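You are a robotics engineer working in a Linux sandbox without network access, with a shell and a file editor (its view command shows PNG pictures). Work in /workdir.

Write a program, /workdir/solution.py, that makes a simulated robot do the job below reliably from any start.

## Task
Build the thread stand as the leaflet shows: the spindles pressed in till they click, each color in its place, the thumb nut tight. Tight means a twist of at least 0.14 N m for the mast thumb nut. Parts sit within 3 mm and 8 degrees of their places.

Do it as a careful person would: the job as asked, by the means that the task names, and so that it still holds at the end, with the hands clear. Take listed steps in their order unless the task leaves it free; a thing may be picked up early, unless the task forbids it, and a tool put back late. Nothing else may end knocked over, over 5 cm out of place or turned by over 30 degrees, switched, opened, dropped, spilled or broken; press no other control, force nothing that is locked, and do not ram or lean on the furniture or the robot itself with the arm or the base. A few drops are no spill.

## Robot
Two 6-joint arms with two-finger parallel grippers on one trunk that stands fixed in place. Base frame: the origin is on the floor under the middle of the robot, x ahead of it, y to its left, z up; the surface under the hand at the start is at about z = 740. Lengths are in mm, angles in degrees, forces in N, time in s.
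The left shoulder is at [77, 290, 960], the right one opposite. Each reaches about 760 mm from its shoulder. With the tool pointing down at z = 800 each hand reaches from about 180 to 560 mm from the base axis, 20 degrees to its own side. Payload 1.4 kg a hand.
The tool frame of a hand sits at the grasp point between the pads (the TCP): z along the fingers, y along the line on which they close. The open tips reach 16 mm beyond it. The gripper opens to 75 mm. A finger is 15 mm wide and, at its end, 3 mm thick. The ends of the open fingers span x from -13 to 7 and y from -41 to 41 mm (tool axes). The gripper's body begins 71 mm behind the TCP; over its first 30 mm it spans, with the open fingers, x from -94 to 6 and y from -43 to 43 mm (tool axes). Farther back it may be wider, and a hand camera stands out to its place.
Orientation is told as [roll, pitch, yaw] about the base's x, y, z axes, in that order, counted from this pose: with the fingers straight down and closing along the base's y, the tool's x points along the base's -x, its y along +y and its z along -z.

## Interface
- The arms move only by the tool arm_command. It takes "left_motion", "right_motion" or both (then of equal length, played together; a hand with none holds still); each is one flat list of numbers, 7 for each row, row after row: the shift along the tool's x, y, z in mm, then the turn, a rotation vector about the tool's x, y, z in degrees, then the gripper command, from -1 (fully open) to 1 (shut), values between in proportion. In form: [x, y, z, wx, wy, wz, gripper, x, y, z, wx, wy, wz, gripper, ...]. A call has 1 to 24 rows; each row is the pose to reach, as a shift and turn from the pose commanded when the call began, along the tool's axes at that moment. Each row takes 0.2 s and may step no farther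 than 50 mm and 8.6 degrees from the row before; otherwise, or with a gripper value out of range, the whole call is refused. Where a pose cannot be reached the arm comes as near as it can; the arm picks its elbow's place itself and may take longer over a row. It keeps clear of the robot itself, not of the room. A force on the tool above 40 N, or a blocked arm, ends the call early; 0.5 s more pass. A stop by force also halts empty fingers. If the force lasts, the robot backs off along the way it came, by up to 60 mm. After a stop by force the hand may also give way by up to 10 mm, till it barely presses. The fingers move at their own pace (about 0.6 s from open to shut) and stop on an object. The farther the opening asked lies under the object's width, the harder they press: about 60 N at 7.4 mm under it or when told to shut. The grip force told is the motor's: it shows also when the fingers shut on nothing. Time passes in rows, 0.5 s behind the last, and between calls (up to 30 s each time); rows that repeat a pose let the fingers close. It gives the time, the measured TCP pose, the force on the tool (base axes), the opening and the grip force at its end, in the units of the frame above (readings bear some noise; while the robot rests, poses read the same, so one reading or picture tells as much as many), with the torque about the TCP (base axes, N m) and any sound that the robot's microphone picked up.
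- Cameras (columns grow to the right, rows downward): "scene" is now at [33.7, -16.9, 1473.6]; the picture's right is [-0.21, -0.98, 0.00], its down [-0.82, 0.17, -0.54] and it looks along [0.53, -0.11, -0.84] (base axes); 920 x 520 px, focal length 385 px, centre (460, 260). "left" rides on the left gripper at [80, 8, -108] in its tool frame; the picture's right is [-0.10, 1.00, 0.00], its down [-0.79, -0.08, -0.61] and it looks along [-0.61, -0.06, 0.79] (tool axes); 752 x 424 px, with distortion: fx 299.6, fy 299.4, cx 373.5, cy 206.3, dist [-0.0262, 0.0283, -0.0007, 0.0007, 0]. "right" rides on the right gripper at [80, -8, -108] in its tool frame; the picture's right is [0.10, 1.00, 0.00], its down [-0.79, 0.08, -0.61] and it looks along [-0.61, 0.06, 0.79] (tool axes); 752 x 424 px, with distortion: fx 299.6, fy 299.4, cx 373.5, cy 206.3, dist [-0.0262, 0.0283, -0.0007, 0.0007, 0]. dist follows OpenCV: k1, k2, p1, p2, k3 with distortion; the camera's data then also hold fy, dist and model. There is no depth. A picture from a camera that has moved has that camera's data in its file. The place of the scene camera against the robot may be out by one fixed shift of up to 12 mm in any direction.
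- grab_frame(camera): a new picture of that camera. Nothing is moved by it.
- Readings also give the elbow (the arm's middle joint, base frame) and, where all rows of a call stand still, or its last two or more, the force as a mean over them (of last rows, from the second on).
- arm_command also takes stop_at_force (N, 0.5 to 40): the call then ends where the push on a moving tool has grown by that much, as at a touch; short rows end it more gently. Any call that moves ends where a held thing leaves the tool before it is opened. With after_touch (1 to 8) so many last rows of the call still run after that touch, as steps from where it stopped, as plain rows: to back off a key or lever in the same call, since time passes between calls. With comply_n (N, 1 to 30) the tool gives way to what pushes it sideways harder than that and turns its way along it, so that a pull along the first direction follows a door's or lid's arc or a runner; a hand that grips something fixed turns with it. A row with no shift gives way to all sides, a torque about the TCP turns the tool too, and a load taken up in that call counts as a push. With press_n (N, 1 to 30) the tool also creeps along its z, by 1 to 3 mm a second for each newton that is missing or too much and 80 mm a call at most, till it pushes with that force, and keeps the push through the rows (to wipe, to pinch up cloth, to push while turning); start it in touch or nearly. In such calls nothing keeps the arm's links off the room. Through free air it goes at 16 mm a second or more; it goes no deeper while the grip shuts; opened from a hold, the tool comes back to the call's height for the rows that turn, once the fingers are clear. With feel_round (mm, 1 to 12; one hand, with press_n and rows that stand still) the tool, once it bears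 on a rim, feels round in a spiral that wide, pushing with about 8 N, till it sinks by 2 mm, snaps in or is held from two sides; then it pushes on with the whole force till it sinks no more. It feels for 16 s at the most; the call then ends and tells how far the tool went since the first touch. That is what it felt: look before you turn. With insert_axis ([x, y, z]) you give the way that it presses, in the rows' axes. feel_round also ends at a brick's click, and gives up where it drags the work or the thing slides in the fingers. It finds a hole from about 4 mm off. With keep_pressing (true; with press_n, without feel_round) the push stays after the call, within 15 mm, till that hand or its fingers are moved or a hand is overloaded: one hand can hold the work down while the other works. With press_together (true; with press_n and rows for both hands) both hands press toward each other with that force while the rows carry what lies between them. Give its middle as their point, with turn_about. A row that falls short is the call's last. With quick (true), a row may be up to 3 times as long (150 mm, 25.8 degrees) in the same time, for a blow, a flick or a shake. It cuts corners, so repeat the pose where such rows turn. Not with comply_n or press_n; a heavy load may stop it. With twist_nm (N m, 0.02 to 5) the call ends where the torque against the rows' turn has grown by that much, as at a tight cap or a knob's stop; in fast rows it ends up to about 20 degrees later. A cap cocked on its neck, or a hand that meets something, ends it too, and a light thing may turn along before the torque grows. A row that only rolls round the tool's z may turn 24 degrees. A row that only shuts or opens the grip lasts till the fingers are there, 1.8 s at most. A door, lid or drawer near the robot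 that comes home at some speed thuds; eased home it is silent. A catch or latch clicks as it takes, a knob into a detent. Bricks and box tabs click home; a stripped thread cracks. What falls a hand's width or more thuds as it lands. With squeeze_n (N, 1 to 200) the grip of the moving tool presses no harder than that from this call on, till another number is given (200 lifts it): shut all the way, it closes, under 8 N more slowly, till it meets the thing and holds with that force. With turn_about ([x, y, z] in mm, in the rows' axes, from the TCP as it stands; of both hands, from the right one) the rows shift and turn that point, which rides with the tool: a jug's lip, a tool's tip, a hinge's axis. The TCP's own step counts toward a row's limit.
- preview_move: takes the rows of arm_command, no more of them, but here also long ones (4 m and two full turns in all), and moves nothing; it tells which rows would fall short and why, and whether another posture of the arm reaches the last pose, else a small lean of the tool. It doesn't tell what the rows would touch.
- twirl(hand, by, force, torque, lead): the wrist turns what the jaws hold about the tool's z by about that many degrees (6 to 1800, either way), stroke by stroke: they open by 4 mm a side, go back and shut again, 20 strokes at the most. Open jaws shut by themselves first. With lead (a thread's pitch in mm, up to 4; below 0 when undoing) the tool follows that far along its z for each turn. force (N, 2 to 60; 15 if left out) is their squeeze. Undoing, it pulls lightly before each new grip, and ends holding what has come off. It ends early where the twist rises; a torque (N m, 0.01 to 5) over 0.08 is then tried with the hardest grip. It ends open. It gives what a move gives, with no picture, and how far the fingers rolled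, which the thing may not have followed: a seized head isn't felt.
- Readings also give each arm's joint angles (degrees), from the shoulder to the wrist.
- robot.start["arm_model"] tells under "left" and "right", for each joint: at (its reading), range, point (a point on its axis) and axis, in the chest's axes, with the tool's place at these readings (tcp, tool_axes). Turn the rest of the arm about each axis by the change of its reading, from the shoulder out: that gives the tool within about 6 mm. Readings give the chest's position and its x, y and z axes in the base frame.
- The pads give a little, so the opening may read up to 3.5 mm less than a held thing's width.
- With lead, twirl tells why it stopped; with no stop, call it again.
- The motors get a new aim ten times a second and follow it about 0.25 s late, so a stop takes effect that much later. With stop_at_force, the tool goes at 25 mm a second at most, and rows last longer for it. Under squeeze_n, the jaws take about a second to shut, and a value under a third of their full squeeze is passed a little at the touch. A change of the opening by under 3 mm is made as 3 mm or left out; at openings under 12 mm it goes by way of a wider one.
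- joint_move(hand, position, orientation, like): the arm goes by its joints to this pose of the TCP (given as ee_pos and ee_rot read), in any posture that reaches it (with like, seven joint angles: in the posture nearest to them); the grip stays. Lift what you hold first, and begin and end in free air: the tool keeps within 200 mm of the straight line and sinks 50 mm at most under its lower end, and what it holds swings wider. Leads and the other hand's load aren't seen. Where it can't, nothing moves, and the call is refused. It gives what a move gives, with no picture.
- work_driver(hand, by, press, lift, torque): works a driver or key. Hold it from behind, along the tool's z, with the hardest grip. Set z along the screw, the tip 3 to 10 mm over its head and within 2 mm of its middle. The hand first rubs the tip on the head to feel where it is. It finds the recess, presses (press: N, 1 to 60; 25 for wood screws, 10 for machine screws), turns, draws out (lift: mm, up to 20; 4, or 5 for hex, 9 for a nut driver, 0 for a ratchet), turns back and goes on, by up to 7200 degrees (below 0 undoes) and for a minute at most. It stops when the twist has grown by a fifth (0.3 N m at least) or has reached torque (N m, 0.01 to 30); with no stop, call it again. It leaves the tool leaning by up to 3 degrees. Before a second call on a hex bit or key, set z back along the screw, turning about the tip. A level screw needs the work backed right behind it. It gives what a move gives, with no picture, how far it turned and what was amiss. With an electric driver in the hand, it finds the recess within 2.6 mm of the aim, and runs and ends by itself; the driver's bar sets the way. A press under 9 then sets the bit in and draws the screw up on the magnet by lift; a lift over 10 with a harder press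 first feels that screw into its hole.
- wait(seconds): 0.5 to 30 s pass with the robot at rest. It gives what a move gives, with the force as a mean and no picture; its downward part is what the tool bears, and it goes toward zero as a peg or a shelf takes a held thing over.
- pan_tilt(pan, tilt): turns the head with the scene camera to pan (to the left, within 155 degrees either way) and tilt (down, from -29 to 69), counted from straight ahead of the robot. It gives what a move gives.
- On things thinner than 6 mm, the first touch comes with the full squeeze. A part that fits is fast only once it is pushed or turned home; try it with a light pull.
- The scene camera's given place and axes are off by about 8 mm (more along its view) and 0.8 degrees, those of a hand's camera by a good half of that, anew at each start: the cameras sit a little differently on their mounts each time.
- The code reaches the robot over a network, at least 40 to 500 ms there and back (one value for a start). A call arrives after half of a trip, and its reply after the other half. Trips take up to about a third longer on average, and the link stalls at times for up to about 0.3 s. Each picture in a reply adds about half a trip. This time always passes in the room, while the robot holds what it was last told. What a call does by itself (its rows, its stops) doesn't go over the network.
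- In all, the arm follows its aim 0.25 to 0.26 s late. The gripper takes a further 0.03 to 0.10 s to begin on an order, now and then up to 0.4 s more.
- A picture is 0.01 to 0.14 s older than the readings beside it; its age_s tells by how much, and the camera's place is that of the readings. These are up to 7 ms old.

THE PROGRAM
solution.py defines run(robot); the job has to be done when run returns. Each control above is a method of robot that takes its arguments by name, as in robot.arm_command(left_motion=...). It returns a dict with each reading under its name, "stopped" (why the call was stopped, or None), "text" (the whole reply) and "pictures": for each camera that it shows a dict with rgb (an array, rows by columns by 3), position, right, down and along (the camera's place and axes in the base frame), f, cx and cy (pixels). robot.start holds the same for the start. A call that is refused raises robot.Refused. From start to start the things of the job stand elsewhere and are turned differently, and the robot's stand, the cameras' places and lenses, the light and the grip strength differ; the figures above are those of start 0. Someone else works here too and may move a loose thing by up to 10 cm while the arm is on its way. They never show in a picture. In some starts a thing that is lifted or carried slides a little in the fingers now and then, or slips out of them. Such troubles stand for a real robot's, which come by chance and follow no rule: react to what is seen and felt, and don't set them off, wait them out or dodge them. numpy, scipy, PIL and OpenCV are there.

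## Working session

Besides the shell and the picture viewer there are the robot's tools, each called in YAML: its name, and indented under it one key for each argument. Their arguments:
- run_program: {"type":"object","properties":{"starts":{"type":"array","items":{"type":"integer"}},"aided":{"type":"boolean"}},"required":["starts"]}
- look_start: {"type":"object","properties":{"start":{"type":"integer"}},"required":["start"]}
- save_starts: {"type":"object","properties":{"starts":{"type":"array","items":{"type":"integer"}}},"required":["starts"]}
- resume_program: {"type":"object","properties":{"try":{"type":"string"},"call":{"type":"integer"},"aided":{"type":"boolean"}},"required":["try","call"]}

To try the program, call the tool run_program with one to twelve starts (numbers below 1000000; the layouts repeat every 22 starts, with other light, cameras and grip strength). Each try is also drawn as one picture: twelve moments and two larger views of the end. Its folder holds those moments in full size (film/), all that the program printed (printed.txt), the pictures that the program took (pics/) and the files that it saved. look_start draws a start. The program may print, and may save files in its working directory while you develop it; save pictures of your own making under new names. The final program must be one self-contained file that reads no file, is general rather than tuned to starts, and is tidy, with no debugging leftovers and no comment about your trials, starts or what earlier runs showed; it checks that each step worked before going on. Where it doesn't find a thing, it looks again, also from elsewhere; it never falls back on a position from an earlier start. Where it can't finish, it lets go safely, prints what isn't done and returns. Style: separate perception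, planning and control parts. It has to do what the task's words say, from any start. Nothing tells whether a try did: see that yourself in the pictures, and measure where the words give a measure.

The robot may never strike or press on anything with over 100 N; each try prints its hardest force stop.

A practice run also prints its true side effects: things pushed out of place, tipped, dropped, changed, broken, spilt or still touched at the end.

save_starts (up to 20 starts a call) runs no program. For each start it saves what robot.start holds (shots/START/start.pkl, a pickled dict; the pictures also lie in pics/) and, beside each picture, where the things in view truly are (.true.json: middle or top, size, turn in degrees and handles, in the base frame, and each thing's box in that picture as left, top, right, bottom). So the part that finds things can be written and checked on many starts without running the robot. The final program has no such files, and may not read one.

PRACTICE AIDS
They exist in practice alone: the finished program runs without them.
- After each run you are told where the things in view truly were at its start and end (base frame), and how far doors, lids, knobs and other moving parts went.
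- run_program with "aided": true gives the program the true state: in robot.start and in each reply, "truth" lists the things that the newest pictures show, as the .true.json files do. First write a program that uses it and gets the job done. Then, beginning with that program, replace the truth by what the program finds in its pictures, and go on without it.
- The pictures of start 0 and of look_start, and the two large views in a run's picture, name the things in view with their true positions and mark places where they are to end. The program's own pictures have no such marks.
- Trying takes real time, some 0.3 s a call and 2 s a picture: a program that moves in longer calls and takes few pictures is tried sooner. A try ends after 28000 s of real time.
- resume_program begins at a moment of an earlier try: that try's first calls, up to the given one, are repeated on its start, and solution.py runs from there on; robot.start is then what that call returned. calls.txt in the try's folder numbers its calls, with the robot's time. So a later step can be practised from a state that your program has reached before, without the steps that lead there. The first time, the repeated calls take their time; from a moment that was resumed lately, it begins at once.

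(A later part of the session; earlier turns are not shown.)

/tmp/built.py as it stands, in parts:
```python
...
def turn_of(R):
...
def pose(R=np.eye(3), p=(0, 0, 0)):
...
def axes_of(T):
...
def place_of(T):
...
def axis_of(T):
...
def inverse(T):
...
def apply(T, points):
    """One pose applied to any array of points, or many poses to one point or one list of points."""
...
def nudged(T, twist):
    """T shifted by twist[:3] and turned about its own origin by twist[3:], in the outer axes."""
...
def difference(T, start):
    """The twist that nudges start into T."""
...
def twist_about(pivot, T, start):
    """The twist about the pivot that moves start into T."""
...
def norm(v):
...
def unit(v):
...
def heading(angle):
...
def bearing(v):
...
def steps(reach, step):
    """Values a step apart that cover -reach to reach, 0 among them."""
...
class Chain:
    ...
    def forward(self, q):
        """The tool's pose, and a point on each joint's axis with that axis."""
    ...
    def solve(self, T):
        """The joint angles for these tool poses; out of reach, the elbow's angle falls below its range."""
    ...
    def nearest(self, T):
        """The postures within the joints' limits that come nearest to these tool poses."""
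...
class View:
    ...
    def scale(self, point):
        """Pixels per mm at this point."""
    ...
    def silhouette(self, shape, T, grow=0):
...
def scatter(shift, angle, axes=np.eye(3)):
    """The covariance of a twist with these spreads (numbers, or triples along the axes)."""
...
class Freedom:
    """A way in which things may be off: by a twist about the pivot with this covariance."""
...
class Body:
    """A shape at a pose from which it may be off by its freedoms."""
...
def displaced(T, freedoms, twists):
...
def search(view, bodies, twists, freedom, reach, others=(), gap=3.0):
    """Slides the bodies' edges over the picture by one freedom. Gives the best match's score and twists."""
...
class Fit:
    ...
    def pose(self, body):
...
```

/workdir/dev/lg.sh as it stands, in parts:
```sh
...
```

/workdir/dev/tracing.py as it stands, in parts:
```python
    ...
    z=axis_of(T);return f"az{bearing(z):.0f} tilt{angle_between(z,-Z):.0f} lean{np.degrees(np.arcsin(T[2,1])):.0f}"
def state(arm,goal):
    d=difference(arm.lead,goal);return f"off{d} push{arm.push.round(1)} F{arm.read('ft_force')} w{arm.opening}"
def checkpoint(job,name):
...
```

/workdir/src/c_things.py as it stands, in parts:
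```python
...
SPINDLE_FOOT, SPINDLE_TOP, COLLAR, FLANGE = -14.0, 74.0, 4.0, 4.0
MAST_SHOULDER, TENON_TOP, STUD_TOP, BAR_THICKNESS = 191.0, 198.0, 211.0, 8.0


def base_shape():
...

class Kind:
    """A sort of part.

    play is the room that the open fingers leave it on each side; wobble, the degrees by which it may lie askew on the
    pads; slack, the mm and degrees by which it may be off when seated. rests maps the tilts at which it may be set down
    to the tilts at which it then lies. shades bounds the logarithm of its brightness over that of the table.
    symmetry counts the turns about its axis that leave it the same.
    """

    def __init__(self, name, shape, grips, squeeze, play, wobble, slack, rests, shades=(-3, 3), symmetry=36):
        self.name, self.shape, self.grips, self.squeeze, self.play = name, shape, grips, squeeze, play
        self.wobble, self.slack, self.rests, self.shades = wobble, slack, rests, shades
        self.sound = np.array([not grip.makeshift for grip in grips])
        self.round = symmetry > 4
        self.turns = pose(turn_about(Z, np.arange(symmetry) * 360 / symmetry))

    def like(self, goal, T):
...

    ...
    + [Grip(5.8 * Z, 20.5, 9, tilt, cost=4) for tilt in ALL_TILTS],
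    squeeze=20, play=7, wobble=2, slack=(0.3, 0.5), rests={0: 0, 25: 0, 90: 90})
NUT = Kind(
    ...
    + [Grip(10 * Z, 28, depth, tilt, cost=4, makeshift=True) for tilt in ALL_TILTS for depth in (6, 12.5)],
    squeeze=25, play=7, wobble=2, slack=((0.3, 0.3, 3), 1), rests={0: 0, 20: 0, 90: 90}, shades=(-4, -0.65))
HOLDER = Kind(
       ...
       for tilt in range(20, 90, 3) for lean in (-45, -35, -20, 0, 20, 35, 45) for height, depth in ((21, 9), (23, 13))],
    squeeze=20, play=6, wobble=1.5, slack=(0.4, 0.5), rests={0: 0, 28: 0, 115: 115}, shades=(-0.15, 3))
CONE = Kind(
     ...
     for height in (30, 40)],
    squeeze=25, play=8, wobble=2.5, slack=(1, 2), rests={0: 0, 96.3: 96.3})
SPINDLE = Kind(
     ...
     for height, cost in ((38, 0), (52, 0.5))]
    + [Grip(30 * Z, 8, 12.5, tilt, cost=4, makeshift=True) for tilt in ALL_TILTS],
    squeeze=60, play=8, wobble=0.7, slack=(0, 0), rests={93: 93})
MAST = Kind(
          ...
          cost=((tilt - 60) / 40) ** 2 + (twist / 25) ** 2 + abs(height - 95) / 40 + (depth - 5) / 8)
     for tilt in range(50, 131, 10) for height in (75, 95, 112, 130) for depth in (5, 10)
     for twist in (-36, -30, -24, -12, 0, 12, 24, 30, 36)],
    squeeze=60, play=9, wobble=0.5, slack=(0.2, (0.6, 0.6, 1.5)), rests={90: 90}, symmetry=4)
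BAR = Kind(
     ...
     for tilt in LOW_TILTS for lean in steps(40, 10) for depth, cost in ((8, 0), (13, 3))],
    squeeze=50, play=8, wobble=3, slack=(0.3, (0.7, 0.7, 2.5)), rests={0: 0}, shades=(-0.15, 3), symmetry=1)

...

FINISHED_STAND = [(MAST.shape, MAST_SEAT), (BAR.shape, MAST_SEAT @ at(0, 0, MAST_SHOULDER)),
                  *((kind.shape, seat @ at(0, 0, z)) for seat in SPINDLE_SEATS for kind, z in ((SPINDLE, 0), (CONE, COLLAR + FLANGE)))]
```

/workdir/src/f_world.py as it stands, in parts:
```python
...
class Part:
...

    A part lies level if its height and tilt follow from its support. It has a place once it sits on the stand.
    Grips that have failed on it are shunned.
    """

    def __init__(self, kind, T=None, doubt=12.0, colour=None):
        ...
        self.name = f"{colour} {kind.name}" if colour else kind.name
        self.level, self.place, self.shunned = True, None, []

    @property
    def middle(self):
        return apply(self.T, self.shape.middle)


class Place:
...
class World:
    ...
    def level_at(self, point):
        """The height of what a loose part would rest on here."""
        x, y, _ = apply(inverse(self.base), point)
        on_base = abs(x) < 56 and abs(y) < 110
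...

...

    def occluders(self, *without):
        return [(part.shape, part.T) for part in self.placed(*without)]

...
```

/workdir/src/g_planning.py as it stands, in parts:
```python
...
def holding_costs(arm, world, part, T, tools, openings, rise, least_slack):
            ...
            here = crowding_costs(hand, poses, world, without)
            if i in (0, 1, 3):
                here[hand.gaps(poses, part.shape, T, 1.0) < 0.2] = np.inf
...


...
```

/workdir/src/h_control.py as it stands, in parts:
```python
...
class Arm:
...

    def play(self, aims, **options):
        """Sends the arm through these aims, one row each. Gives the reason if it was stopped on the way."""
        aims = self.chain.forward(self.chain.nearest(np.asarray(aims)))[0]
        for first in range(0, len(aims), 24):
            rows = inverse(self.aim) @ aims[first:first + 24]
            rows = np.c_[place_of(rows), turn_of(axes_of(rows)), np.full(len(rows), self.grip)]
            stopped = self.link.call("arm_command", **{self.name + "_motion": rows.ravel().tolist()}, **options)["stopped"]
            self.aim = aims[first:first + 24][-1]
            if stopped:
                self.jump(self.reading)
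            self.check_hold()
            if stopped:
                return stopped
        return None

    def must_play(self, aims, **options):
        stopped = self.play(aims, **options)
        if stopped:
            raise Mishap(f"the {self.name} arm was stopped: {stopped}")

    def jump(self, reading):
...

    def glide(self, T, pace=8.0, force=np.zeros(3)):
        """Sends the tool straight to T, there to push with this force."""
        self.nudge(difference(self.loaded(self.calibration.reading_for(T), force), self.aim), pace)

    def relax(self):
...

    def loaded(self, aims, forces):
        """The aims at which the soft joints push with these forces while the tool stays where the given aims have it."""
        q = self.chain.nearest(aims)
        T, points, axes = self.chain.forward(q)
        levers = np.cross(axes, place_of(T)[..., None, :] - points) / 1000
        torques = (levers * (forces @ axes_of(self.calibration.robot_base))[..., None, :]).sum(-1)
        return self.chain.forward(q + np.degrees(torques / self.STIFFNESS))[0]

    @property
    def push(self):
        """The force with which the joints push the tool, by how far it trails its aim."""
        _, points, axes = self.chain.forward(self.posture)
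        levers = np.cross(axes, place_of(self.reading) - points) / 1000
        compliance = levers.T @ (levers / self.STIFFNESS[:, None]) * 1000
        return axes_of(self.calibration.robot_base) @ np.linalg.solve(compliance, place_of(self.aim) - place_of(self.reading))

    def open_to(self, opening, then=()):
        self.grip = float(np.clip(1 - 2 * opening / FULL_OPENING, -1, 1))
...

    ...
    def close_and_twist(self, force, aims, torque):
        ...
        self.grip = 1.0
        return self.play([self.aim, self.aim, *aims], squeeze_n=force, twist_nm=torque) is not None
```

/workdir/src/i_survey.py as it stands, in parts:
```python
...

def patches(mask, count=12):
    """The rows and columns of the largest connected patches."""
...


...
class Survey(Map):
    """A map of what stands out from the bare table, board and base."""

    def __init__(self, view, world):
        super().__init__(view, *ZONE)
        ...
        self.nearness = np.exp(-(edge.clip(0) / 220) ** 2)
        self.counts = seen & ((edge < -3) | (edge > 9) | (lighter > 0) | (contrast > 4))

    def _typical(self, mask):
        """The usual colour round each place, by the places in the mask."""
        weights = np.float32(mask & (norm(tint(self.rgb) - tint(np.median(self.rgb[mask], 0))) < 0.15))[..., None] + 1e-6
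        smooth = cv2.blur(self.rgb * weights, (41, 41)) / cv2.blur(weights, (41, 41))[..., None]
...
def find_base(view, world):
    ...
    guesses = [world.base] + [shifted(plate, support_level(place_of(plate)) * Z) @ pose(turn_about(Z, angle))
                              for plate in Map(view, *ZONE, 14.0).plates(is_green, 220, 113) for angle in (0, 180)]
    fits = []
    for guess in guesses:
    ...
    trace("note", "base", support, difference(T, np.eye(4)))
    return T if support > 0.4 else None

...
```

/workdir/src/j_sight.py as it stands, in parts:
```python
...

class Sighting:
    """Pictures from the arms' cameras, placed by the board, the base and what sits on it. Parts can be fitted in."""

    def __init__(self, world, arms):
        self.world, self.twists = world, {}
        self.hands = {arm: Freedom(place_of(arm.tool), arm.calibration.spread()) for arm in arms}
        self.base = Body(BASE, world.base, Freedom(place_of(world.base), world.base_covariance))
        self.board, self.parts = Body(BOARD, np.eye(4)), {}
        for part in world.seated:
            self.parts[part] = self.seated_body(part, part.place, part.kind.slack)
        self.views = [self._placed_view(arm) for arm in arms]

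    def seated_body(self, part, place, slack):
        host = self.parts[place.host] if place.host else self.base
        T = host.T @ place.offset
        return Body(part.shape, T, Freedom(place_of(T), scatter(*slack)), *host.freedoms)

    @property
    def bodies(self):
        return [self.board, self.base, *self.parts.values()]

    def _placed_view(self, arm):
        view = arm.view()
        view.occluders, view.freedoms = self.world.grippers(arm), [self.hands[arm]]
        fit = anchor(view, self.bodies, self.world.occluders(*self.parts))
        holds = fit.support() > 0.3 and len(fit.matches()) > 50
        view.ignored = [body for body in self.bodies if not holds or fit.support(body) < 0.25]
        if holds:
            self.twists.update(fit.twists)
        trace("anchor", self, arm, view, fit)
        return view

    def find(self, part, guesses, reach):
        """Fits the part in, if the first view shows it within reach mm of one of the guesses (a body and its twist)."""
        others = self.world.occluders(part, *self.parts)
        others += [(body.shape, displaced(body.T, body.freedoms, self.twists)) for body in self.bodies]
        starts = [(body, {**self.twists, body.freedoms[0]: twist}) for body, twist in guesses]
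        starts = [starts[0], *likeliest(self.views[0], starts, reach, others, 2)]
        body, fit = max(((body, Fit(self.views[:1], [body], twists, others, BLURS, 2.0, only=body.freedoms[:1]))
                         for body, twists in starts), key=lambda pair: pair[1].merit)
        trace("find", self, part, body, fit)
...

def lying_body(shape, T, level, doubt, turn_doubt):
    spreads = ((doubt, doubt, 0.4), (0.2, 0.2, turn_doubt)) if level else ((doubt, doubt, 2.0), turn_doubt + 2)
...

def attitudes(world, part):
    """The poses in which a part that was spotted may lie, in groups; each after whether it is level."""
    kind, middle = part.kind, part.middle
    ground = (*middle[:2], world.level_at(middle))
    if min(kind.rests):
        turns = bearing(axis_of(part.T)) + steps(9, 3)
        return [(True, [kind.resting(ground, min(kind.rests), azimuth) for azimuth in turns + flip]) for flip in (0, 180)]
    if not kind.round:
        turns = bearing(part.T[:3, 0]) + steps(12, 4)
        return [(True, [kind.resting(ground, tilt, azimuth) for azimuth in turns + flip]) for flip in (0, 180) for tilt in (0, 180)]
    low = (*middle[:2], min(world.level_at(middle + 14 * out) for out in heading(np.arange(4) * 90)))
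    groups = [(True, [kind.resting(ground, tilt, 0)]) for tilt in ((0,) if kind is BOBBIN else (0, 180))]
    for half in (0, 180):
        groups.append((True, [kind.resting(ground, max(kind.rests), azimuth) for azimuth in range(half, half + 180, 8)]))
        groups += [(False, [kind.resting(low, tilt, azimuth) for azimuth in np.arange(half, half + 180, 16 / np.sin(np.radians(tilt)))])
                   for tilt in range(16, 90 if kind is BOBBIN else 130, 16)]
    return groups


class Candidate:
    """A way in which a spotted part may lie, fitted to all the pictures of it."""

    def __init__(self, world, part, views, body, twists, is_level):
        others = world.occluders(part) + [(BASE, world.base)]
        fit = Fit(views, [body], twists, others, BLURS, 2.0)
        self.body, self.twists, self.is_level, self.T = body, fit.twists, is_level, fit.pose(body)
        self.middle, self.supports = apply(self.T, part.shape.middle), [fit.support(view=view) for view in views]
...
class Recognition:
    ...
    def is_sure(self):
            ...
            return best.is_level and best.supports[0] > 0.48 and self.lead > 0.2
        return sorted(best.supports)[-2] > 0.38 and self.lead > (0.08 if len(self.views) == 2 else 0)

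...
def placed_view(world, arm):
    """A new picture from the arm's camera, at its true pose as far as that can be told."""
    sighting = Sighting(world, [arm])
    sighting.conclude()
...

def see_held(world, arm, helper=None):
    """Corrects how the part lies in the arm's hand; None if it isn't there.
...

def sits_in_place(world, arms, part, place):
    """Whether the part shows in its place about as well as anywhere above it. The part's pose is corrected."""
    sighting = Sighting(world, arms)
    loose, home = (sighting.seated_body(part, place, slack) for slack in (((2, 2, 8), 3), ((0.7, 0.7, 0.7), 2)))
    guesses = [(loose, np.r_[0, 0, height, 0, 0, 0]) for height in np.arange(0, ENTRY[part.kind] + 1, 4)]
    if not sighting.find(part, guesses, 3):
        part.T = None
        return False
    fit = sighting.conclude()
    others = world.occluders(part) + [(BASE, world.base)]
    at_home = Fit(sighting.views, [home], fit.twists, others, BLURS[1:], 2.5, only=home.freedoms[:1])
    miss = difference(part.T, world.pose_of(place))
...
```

```bash
cd /workdir; for s in 10 11 12 15; do echo "== $s"; dev/lg.sh "024_start$s" "look\|fit \|bear\|line_up\|closed\|base 0\|seated\|slid" 150 | grep -v "^#[0-9][0-9] \|^#[0-9] " | grep -A3 "MISHAP" | head -14; done
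```

```text
== 10
#440 MISHAP the yellow cone doesn't sit in its place @ install
#449 recognise yellow cone [107] sup [0.45] lvl False lead 0.04 ev 69 - [-37. -10. 43.] err[14.1 4.4 -12.3] tilt 96.0/0
#452 recognise yellow cone [107, 108] sup [0.45 0.07] lvl True lead 0.04 ev 40 - [-33. -4. 37.] err[18. 10.6 -18.5] tilt 96.3/0
#455 recognise yellow cone [107, 108, 109] sup [0.45 0.1 0.1] lvl False lead 0.69 ev 35 - [-34. -7. 42.] err[16.8 7.2 -13.3] tilt 96.2/0
--
#523 MISHAP the yellow cone doesn't show anywhere @ search_for < make_sure_of < fetch < install
#532 recognise yellow cone [138] sup [0.46] lvl True lead 0.00 ev 65 - [-32. -3. 37.] err[18.7 11.5 -18.7] tilt 96.3/0
#535 recognise yellow cone [138, 139] sup [0.22 0.43] lvl False lead 0.16 ev 55 - [-54. -7. 58.] err[-2.1 6.3 -0.] tilt 18.6/0
#538 recognise yellow cone [138, 139, 140] sup [0.42 0.07 0.13] lvl True lead 0.05 ev 29 - [-32. -1. 37.] err[18.5 12.9 -18.5] tilt 96.2/0
--
#611 MISHAP the yellow cone doesn't show anywhere @ search_for < make_sure_of < fetch < install
#620 recognise yellow cone [171] sup [0.44] lvl False lead 0.01 ev 67 - [-37. -10. 43.] err[14.3 4.3 -12.2] tilt 96.0/0
#623 recognise yellow cone [171, 172] sup [0.07 0.61] lvl True lead 0.19 ev 53 - [-56. -1. 51.] err[-4.1 12.3 -7.3] tilt 0.1/0
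#626 recognise yellow cone [171, 172, 173] sup [0.45 0.06 0.14] lvl True lead 0.81 ev 35 - [-32. -2. 37.] err[18.7 12. -18.8] tilt 96.2/0
== 11
#503 MISHAP the guide bar can't be put down @ put_aside < recover
#505 MISHAP the guide bar can't be put down @ put_aside < recover
#507 MISHAP the guide bar can't be put down @ put_aside < recover
#507 END 956.6
== 12
#217 MISHAP no hand can get at the spindle @ make_room < fetch < install
#221 recognise spindle [60] sup [0.41] lvl True lead 0.23 ev 49 - [252. 373. -5.] err[283.3 163.5 -50.5] tilt 93.0/0
#223 recognise spindle [60, 61] sup [0.37 0.37] lvl True lead 1.00 ev 76 - [252. 374. -5.] err[283.1 163.8 -50.6] tilt 92.9/0
#230 recognise spindle [62] sup [0.24] lvl True lead 1.00 ev 10 - [-78. -317. -4.] err[-73.7 -412.7 -26.4] tilt 93.0/90
--
#244 MISHAP no hand can get at the spindle @ make_room < fetch < install
#248 recognise spindle [69] sup [0.44] lvl True lead 1.00 ev 38 - [254. 370. -4.] err[285.8 159.5 -50.4] tilt 93.0/0
#250 recognise spindle [69, 70] sup [0.43 0.51] lvl True lead 1.00 ev 79 SURE [254. 370. -4.] err[285.8 159.6 -50.3] tilt 92.9/0
#250 PLAN spindle [254. 370. -4.] None
#250 MISHAP no hand can get at the spindle @ make_room < fetch < install
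#253 recognise spindle [71] sup [0.43] lvl True lead 1.00 ev 52 - [253. 373. -5.] err[284.3 163.5 -50.5] tilt 93.0/0
#256 recognise spindle [71, 72] sup [0.43 0.54] lvl True lead 1.00 ev 112 SURE [253. 374. -4.] err[284.2 163.6 -50.5] tilt 93.0/0
#256 PLAN spindle [253. 374. -4.] None
#256 MISHAP no hand can get at the spindle @ make_room < fetch < install
== 15
#577 MISHAP the thumb nut doesn't sit in its place @ install
#587 recognise thumb nut [137] sup [0.51] lvl True lead 0.00 ev 0 - [-39. -6. 26.] err[-51. -2.1 -183.5] tilt 0.1/20
#589 recognise thumb nut [138] sup [0.29] lvl True lead 0.00 ev 0 - [-54. -8. 7.] err[-66.5 -3.8 -201.5] tilt 0.0/20
#595 recognise thumb nut [140] sup [0.07] lvl True lead 0.00 ev 0 - [-244. -582. -3.] err[-256.8 -577.9 -212.5] tilt 0.0/20
--
#629 MISHAP the thumb nut doesn't show anywhere @ search_for < make_sure_of < fetch < install
#638 recognise thumb nut [157] sup [0.22] lvl True lead 0.00 ev 0 - [-85. -51. 7.] err[-97.8 -47.3 -201.5] tilt 0.1/20
#640 recognise thumb nut [158] sup [0.42] lvl True lead 0.00 ev 0 - [-44. -75. 26.] err[-56.2 -71.2 -183.3] tilt 0.1/20
#646 recognise thumb nut [160] sup [0.06] lvl True lead 0.00 ev 0 - [-243. -582. -3.] err[-255.4 -577.6 -212.4] tilt 0.0/20
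--
#683 MISHAP the thumb nut doesn't show anywhere @ search_for < make_sure_of < fetch < install
#695 recognise thumb nut [179] sup [0.19] lvl True lead 0.00 ev 0 - [-88. 32. 25.] err[-100.5 35.6 -183.8] tilt 0.1/20
#698 recognise thumb nut [180] sup [0.4] lvl True lead 0.00 ev 0 - [-40. -5. 25.] err[-52.6 -1.1 -183.5] tilt 0.0/20
#704 recognise thumb nut [182] sup [0.07] lvl True lead 0.00 ev 0 - [-243. -581. -3.] err[-255.5 -576.7 -212.4] tilt 0.0/20
```

```bash
cd /workdir; cp -r src /tmp/src_024; cat > /tmp/e1.py <<'E'
import sys;sys.path.insert(0,'dev')
from ed import *
# ---- things
p='src/c_things.py'
sub(p,'''MAST_SHOULDER, TENON_TOP, STUD_TOP, BAR_THICKNESS = 191.0, 198.0, 211.0, 8.0
''','''MAST_SHOULDER, TENON_TOP, STUD_TOP, BAR_THICKNESS = 191.0, 198.0, 211.0, 8.0
THREAD_START = 5.5  # how far above the bar the nut takes on the thread
''')
between(p,'class Kind:','        self.sound =','''class Kind:
    """A sort of part.

    play is the room that the open fingers leave it on each side; wobble, the degrees by which it may lie askew on the
    pads; slack, the mm and degrees by which it may be off when seated. entries are the heights above its seat at which
    it meets an opening, and touch is the force that feels it into them. rests maps the tilts at which it may be set down
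    to the tilts at which it then lies. shades bounds the logarithm of its brightness over that of the table.
    symmetry counts the turns about its axis that leave it the same.
    """

    def __init__(self, name, shape, grips, squeeze, play, wobble, slack, entries, rests, touch=2.5, shades=(-3, 3),
                 symmetry=36):
        self.name, self.shape, self.grips, self.squeeze, self.play = name, shape, grips, squeeze, play
        self.wobble, self.slack, self.rests, self.shades = wobble, slack, rests, shades
        self.entries, self.entry, self.touch = entries, entries[0], touch
''')
sub(p,"slack=(0.3, 0.5), rests={0: 0, 25: 0, 90: 90})","slack=(0.3, 0.5), entries=[PIN_TOP - BOBBIN_SEAT[2, 3]], rests={0: 0, 25: 0, 90: 90})")
sub(p,"slack=((0.3, 0.3, 3), 1), rests={0: 0, 20: 0, 90: 90}, shades=(-4, -0.65))","slack=((0.3, 0.3, 3), 1), rests={0: 0, 20: 0, 90: 90}, shades=(-4, -0.65),\n    entries=[STUD_TOP - MAST_SHOULDER - BAR_THICKNESS - THREAD_START], touch=1.5)")
sub(p,"slack=(0.4, 0.5), rests={0: 0, 28: 0, 115: 115}, shades=(-0.15, 3))","slack=(0.4, 0.5), entries=[SPINDLE_TOP - COLLAR], rests={0: 0, 28: 0, 115: 115},\n    touch=2.0, shades=(-0.15, 3))")
sub(p,"slack=(1, 2), rests={0: 0, 96.3: 96.3})","slack=(1, 2), entries=[SPINDLE_TOP - COLLAR - FLANGE], rests={0: 0, 96.3: 96.3})")
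sub(p,'''    + [Grip(30 * Z, 8, 12.5, tilt, cost=4, makeshift=True) for tilt in ALL_TILTS],
    squeeze=60, play=8, wobble=0.7, slack=(0, 0), rests={93: 93})''','''    + [Grip(height * Z, 8, depth, tilt, cost=tilt_cost(tilt) + depth / 2) for tilt in range(55, 71, 3)
       for height in (26, 38) for depth in (11, 13)]
    + [Grip(30 * Z, 8, 12.5, tilt, cost=4, makeshift=True) for tilt in ALL_TILTS],
    squeeze=60, play=8, wobble=0.7, slack=(0, 0), entries=[-SPINDLE_FOOT], rests={93: 93})''')
sub(p,"for depth in (5, 10)\n","for depth in (5, 10, 12)\n")
sub(p,"slack=(0.2, (0.6, 0.6, 1.5)), rests={90: 90}, symmetry=4)","slack=(0.2, (0.6, 0.6, 1.5)), entries=[SOCKET_TOP - MAST_SEAT[2, 3]], rests={90: 90},\n    symmetry=4)")
between(p,"    squeeze=50, play=8, wobble=3,","FINISHED_STAND",'''    squeeze=50, play=8, wobble=3, slack=(0.3, (0.7, 0.7, 2.5)), rests={0: 0}, shades=(-0.15, 3), symmetry=1,
    entries=[STUD_TOP - MAST_SHOULDER, TENON_TOP - MAST_SHOULDER], touch=1.5)

''')
# ---- world
p='src/f_world.py'
sub(p,'''    Grips that have failed on it are shunned.
''','''    Grips that have failed on it are shunned. backdrop is the head's latest picture with the part where it was known to be.
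''')
sub(p,'''        self.level, self.place, self.shunned = True, None, []
''','''        self.level, self.place, self.shunned = True, None, []
        self.backdrop, self.lost_at, self.dead_ends = None, np.zeros(3), []

    def lose(self):
        if self.T is not None:
            self.T, self.lost_at = None, self.middle
''')
sub(p,'''        """The height of what a loose part would rest on here."""
''','''        """The height of what a loose part would come to rest on from here."""
        for bar in (part for part in self.seated if part.kind is BAR):
            x, y, z = apply(inverse(bar.T), point)
            if abs(x) < 20 and abs(y) < 90 and z > 0:
                return bar.T[2, 3] + BAR_THICKNESS
''')
sub(p,'''    def occluders(self''','''    def loose(self):
        return [part for part in self.parts if not part.place and all(part is not arm.held for arm in self.arms)]

    def occluders(self''')
# ---- planning
p='src/g_planning.py'
sub(p,"            if i in (0, 1, 3):","            if i in (0, 1, 3) and part is not arm.held:")
# ---- control
p='src/h_control.py'
sub(p,'''            part.T = None
''','''            part.lose()
''')
between(p,"    def play(self","    def must_play",'''    def play(self, aims, **options):
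        """Sends the arm through these aims, one row each. Gives the reason if it was stopped on the way."""
        aims = self.chain.forward(self.chain.nearest(np.asarray(aims)))[0]
        for first in range(0, len(aims), 24):
            stopped = self._send(inverse(self.aim) @ aims[first:first + 24], **options)
            self.aim = aims[first:first + 24][-1]
            if stopped:
                if self.held:
                    self._send(pose(p=np.zeros((4, 3))))  # fingers that have lost their hold shut meanwhile
                self.jump(self.reading)
            self.check_hold()
            if stopped:
                return stopped
        return None

    def _send(self, rows, **options):
        rows = np.c_[place_of(rows), turn_of(axes_of(rows)), np.full(len(rows), self.grip)]
        return self.link.call("arm_command", **{self.name + "_motion": rows.ravel().tolist()}, **options)["stopped"]

''')
between(p,"    def loaded(self","    @property\n    def push",'''    def loaded(self, aims, forces):
        """The aims at which the soft joints push with these forces while the lead stays where the given aims have it."""
        q = self.chain.nearest(aims)
        T, points, axes = self.chain.forward(q)
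        levers = np.cross(axes, place_of(T @ inverse(self.tool) @ self.lead)[..., None, :] - points) / 1000
        torques = (levers * (forces @ axes_of(self.calibration.robot_base))[..., None, :]).sum(-1)
        return self.chain.forward(q + np.degrees(torques / self.STIFFNESS))[0]

''')
between(p,"    @property\n    def push","    def open_to","")
sub(p,'''    def glide(self, T, pace=8.0, force=np.zeros(3)):
        """Sends the tool straight to T, there to push with this force."""
        self.nudge(difference(self.loaded(self.calibration.reading_for(T), force), self.aim), pace)
''','''    def glide(self, T, pace=8.0):
        """Sends the tool straight to T."""
        self.nudge(difference(self.calibration.reading_for(T), self.aim), pace)
''')
sub(p,'''        return self.play([self.aim, self.aim, *aims], squeeze_n=force, twist_nm=torque) is not None''','''        return "torque" in (self.play([self.aim, self.aim, *aims], squeeze_n=force, twist_nm=torque) or "")''')
p='dev/tracing.py'
sub(p,'''def state(arm,goal):
    d=difference(arm.lead,goal);return f"off{d} push{arm.push.round(1)}''','''def push(self):
    _, points, axes = self.chain.forward(self.posture);levers = np.cross(axes, place_of(self.reading) - points) / 1000
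    return axes_of(self.calibration.robot_base) @ np.linalg.solve(levers.T @ (levers / self.STIFFNESS[:, None]) * 1000, place_of(self.aim) - place_of(self.reading))
def state(arm,goal):
    d=difference(arm.lead,goal).round(1);return f"off{d} push{push(arm).round(1)}''')
# ---- survey
p='src/i_survey.py'
sub(p,'''def patches(mask''','''def changes(view, earlier):
    """For each pixel, how surely something else shows there than in an earlier picture from the same place (0 to 1)."""
    now, then = (np.log(cv2.GaussianBlur(each.rgb, (0, 0), 0.8) + 10) for each in (view, earlier))
    lighting = cv2.medianBlur(np.uint8(np.clip(128.5 + 200 * (now - then), 0, 255)), 61)
    now -= (np.float32(lighting) - 128) / 200
    excess = [np.maximum(a - cv2.dilate(b, None), cv2.erode(b, None) - a) for a, b in ((now, then), (then, now))]
    return ramp(np.max(excess, (0, 3)), 0.04, 0.14) * ((view.blocked | earlier.blocked) == 0)


def seems_moved(view, part):
    """Whether the head's picture has changed where the part lay."""
    shown = view.silhouette(part.shape, part.T) > view.blocked
    return part.backdrop is not None and shown.any() and changes(view, part.backdrop)[shown].mean() > 0.25


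def patches(mask''')
sub(p,'''    """A map of what stands out from the bare table, board and base."""

    def __init__(self, view, world):''','''    """A map of what stands out from the bare table, board and base, and, given an earlier picture, is new since then."""

    def __init__(self, view, world, earlier=None):''')
sub(p,'''        self.counts = seen & ((edge < -3) | (edge > 9) | (lighter > 0) | (contrast > 4))
''','''        self.counts = seen & ((edge < -3) | (edge > 9) | (lighter > 0) | (contrast > 4))
        if earlier:
            self.novelty = ramp(np.hypot(lighter / 0.22, recoloured / 0.16), 0.3, 1.0) * self.warp(changes(view, earlier))
            self.counts = seen
''')
sub(p,'''                              for plate in Map(view, *ZONE, 14.0).plates(is_green, 220, 113) for angle in (0, 180)]''','''                              for plate in Map(view, *ZONE, 14.0).plates(is_green, 220, 113) for angle in (0, 180)
                              if norm(place_of(plate - world.base)) < 200]''')
sub(p,"return T if support > 0.4 else None","return T if support > 0.5 else None")
# ---- sight
p='src/j_sight.py'
between(p,"class Sighting:","def lying_body",'''class Sighting:
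    """Pictures from the arms' cameras, placed by the board, the base and what sits on it. Parts can be fitted in."""

    def __init__(self, world, *arms):
        self.world, self.views, self.hands, self.twists = world, [], {}, {}
        self.base = Body(BASE, world.base, Freedom(place_of(world.base), world.base_covariance))
        self.parts = {}
        for part in world.seated:
            self.parts[part] = self.seated_body(part, part.place, part.kind.slack)
        self.landmarks = [Body(BOARD, np.eye(4)), self.base, *self.parts.values()]
        for arm in arms:
            self.add(arm)

    def seated_body(self, part, place, slack):
        host = self.parts[place.host] if place.host else self.base
        T = host.T @ place.offset
        return Body(part.shape, T, Freedom(place_of(T), scatter(*slack)), *host.freedoms)

    @property
    def bodies(self):
        return list(dict.fromkeys([*self.landmarks, *self.parts.values()]))

    def add(self, arm):
        """Takes a picture with the arm's camera, and places it by the landmarks that show in it."""
        self.hands[arm] = Freedom(place_of(arm.tool), arm.calibration.spread())
        view = arm.view()
        view.occluders, view.freedoms = self.world.grippers(arm), [self.hands[arm]]
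        fit = anchor(view, self.landmarks, self.world.occluders(*self.world.seated))
        holds = fit.support() > 0.3 and len(fit.matches()) > 50
        view.ignored = [body for body in self.landmarks if not holds or fit.support(body) < 0.25]
        if holds:
            self.twists = {**self.twists, **fit.twists}
        self.views.append(view)
        trace("anchor", self, arm, view, fit)

    def _others(self, part):
        landmarks = [(body.shape, displaced(body.T, body.freedoms, self.twists)) for body in self.landmarks]
        return self.world.occluders(part, *self.parts) + landmarks

    def find(self, part, guesses, reach):
        """Fits the part in, if a view shows it within reach mm of one of the guesses (a body and its twist)."""
        others = self._others(part)
        starts = [(body, {**self.twists, body.freedoms[0]: twist}) for body, twist in guesses]
        for view in self.views:
            body, fit = max(((body, Fit([view], [body], twists, others, BLURS, 2.0, only=body.freedoms[:1]))
                             for body, twists in [starts[0], *likeliest(view, starts, reach, others, 2)]),
                            key=lambda pair: pair[1].merit)
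            trace("find", self, part, body, fit)
            if fit.support() > FOUND:
                self.parts[part], self.twists = body, fit.twists
                return True
        return False

    def fit(self, twists):
        return Fit(self.views, self.bodies, twists, self.world.occluders(*self.parts), (*BLURS, 0.6), 2.5)

    def conclude(self):
        """Fits everything together, and updates the world and the arms' calibration by it."""
        world, fit = self.world, self.fit(self.twists)
        world.base, world.base_covariance = fit.pose(self.base), fit.covariance(self.base.freedoms[0])
        for part, body in self.parts.items():
            part.T = fit.pose(body)
        for arm, freedom in self.hands.items():
            if arm.held in self.parts:
                arm.in_hand = inverse(nudged(arm.tool, fit.twists.get(freedom, np.zeros(6)))) @ arm.held.T
            arm.calibration.learn(fit.twists.get(freedom, np.zeros(6)), fit.covariance(freedom))
            arm.update()
        trace("conclude", self, fit)
        return fit


class HeldSighting(Sighting):
    """Pictures of the part in an arm's hand: from that hand's camera, and then from the other's.

    sights are the lines of sight along which both the part and the stand show.
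    """

    def __init__(self, world, arm):
        super().__init__(world, arm)
        self.arm, self.part, self.sights = arm, arm.held, []
        pivot, axes, wobble = place_of(arm.tool), axes_of(arm.tool), arm.held.kind.wobble
        slide = Freedom(pivot, scatter((1.5, 0.6, 1.5), (wobble, 5, wobble), axes))
        self.body = Body(arm.held.shape, arm.tool @ arm.as_gripped, slide, self.hands[arm])
        known = twist_about(pivot, arm.held.T, self.body.T)
        for angle, reach in ((16, 8), (44, 16)):
            turns = [np.r_[0, 0, 0, axes[:, 1] * each] for each in sorted(steps(angle, 4), key=abs)]
            if self.find(arm.held, [(self.body, known + each) for each in turns], reach):
                return
        raise Mishap(f"the {arm.held.name} doesn't show in the hand")

    def add_side_view(self, helper):
        self.add(helper)
        view, starts = self.views[-1], [self.twists]
        if not self.sights:
            reach = 9 * view.scale(self.part.middle)
            starts.append(search(view, [self.body], self.twists, self.hands[self.arm], reach, self._others(self.part))[1])
        fit = max(map(self.fit, starts), key=lambda fit: fit.merit)
        self.twists = fit.twists
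        self.sights = [place_of(self.part.T) - view.eye for view in self.views if fit.support(self.body, view) > 0.25
                       and len(fit.matches(view=view)) > len(fit.matches(self.body, view)) + 60]

    @property
    def doubt(self):
        """Within about how many mm the part's place over the stand is known."""
        information = np.eye(3) / 3 ** 2
        for sight in self.sights:
            information += (np.eye(3) - np.outer(unit(sight), unit(sight))) * (600 / norm(sight)) ** 2
        return np.sqrt(np.linalg.eigvalsh(np.linalg.inv(information)[:2, :2]).max())


''')
between(p,"def attitudes","class Candidate",'''def attitudes(world, part):
    """The poses in which a part that was spotted may lie, in groups; each after whether it is level."""
    kind, middle = part.kind, part.middle
    ground = (*middle[:2], world.level_at(middle))
    low = (*middle[:2], min(world.level_at(middle + 0.7 * part.shape.radius * out) for out in heading(np.arange(8) * 45)))
    groups = [(part.level, [part.T])]
    if min(kind.rests):
        flat = min(kind.rests)
        for turns in bearing(axis_of(part.T)) + steps(12, 3) + [[0], [180]]:
            groups.append((True, [kind.resting(ground, flat, azimuth) for azimuth in turns]))
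            groups += [(False, [kind.resting(low, flat + slope, azimuth) for azimuth in turns]) for slope in (-25, -10, 10, 25)]
    elif not kind.round:
        for turns in bearing(part.T[:3, 0]) + steps(12, 4) + [[0], [180]]:
            groups += [(True, [kind.resting(ground, tilt, azimuth) for azimuth in turns]) for tilt in (0, 180)]
            groups += [(False, [kind.resting(ground, tilt, azimuth) for azimuth in turns]) for tilt in (-12, 12)]
    else:
        groups += [(True, [kind.resting(ground, tilt, 0)]) for tilt in ((0,) if kind is BOBBIN else (0, 180))]
        for half in (0, 180):
            groups.append((True, [kind.resting(ground, max(kind.rests), azimuth) for azimuth in range(half, half + 180, 8)]))
            for tilt in range(16, 90 if kind is BOBBIN else 130, 16):
                turns = np.arange(half, half + 180, 16 / np.sin(np.radians(tilt)))
                groups.append((False, [kind.resting(low, tilt, azimuth) for azimuth in turns]))
    return groups


''')
sub(p,'''        return sorted(best.supports)[-2] > 0.38 and''','''        is_slender = self.part.shape.radius > 40  # any long edge in the room matches much of such a part
        return sorted(best.supports)[-2] > (0.48 if is_slender else 0.38) and''')
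sub(p,"Sighting(world, [arm])","Sighting(world, arm)",9)
between(p,"def see_held","def sits_in_place",'''def see_held(world, arm):
    """Corrects how the part lies in the arm's hand."""
    HeldSighting(world, arm).conclude()


''')
sub(p,"Sighting(world, arms)","Sighting(world, *arms)")
sub(p,"ENTRY[part.kind]","part.kind.entry")
sub(p,'''        part.T = None
        return False
    fit = sighting.conclude()
''','''        return False
    fit = sighting.conclude()
    part.level, part.doubt = False, 2.0
''')
sub(p,'''The part's pose is corrected."""''','''Where it shows, its pose is corrected."""''')
E
python3 /tmp/e1.py; grep -n "ENTRY\|see_held\|\.push" src/*.py
```

```text
src/j_sight.py:245:def see_held(world, arm):
src/k_handling.py:73:    see_held(world, arm)
src/k_handling.py:107:    see_held(world, arm)
src/m_fitting_in.py:12:    part, entry = arm.held, ENTRY[arm.held.kind]
src/m_fitting_in.py:22:        seen = see_held(world, arm, helper)
src/m_fitting_in.py:40:    entry, axis = ENTRY[arm.held.kind], axis_of(goal)
src/n_job.py:106:            goal, rise = world.pose_of(place), ENTRY[part.kind] + HOVER
```

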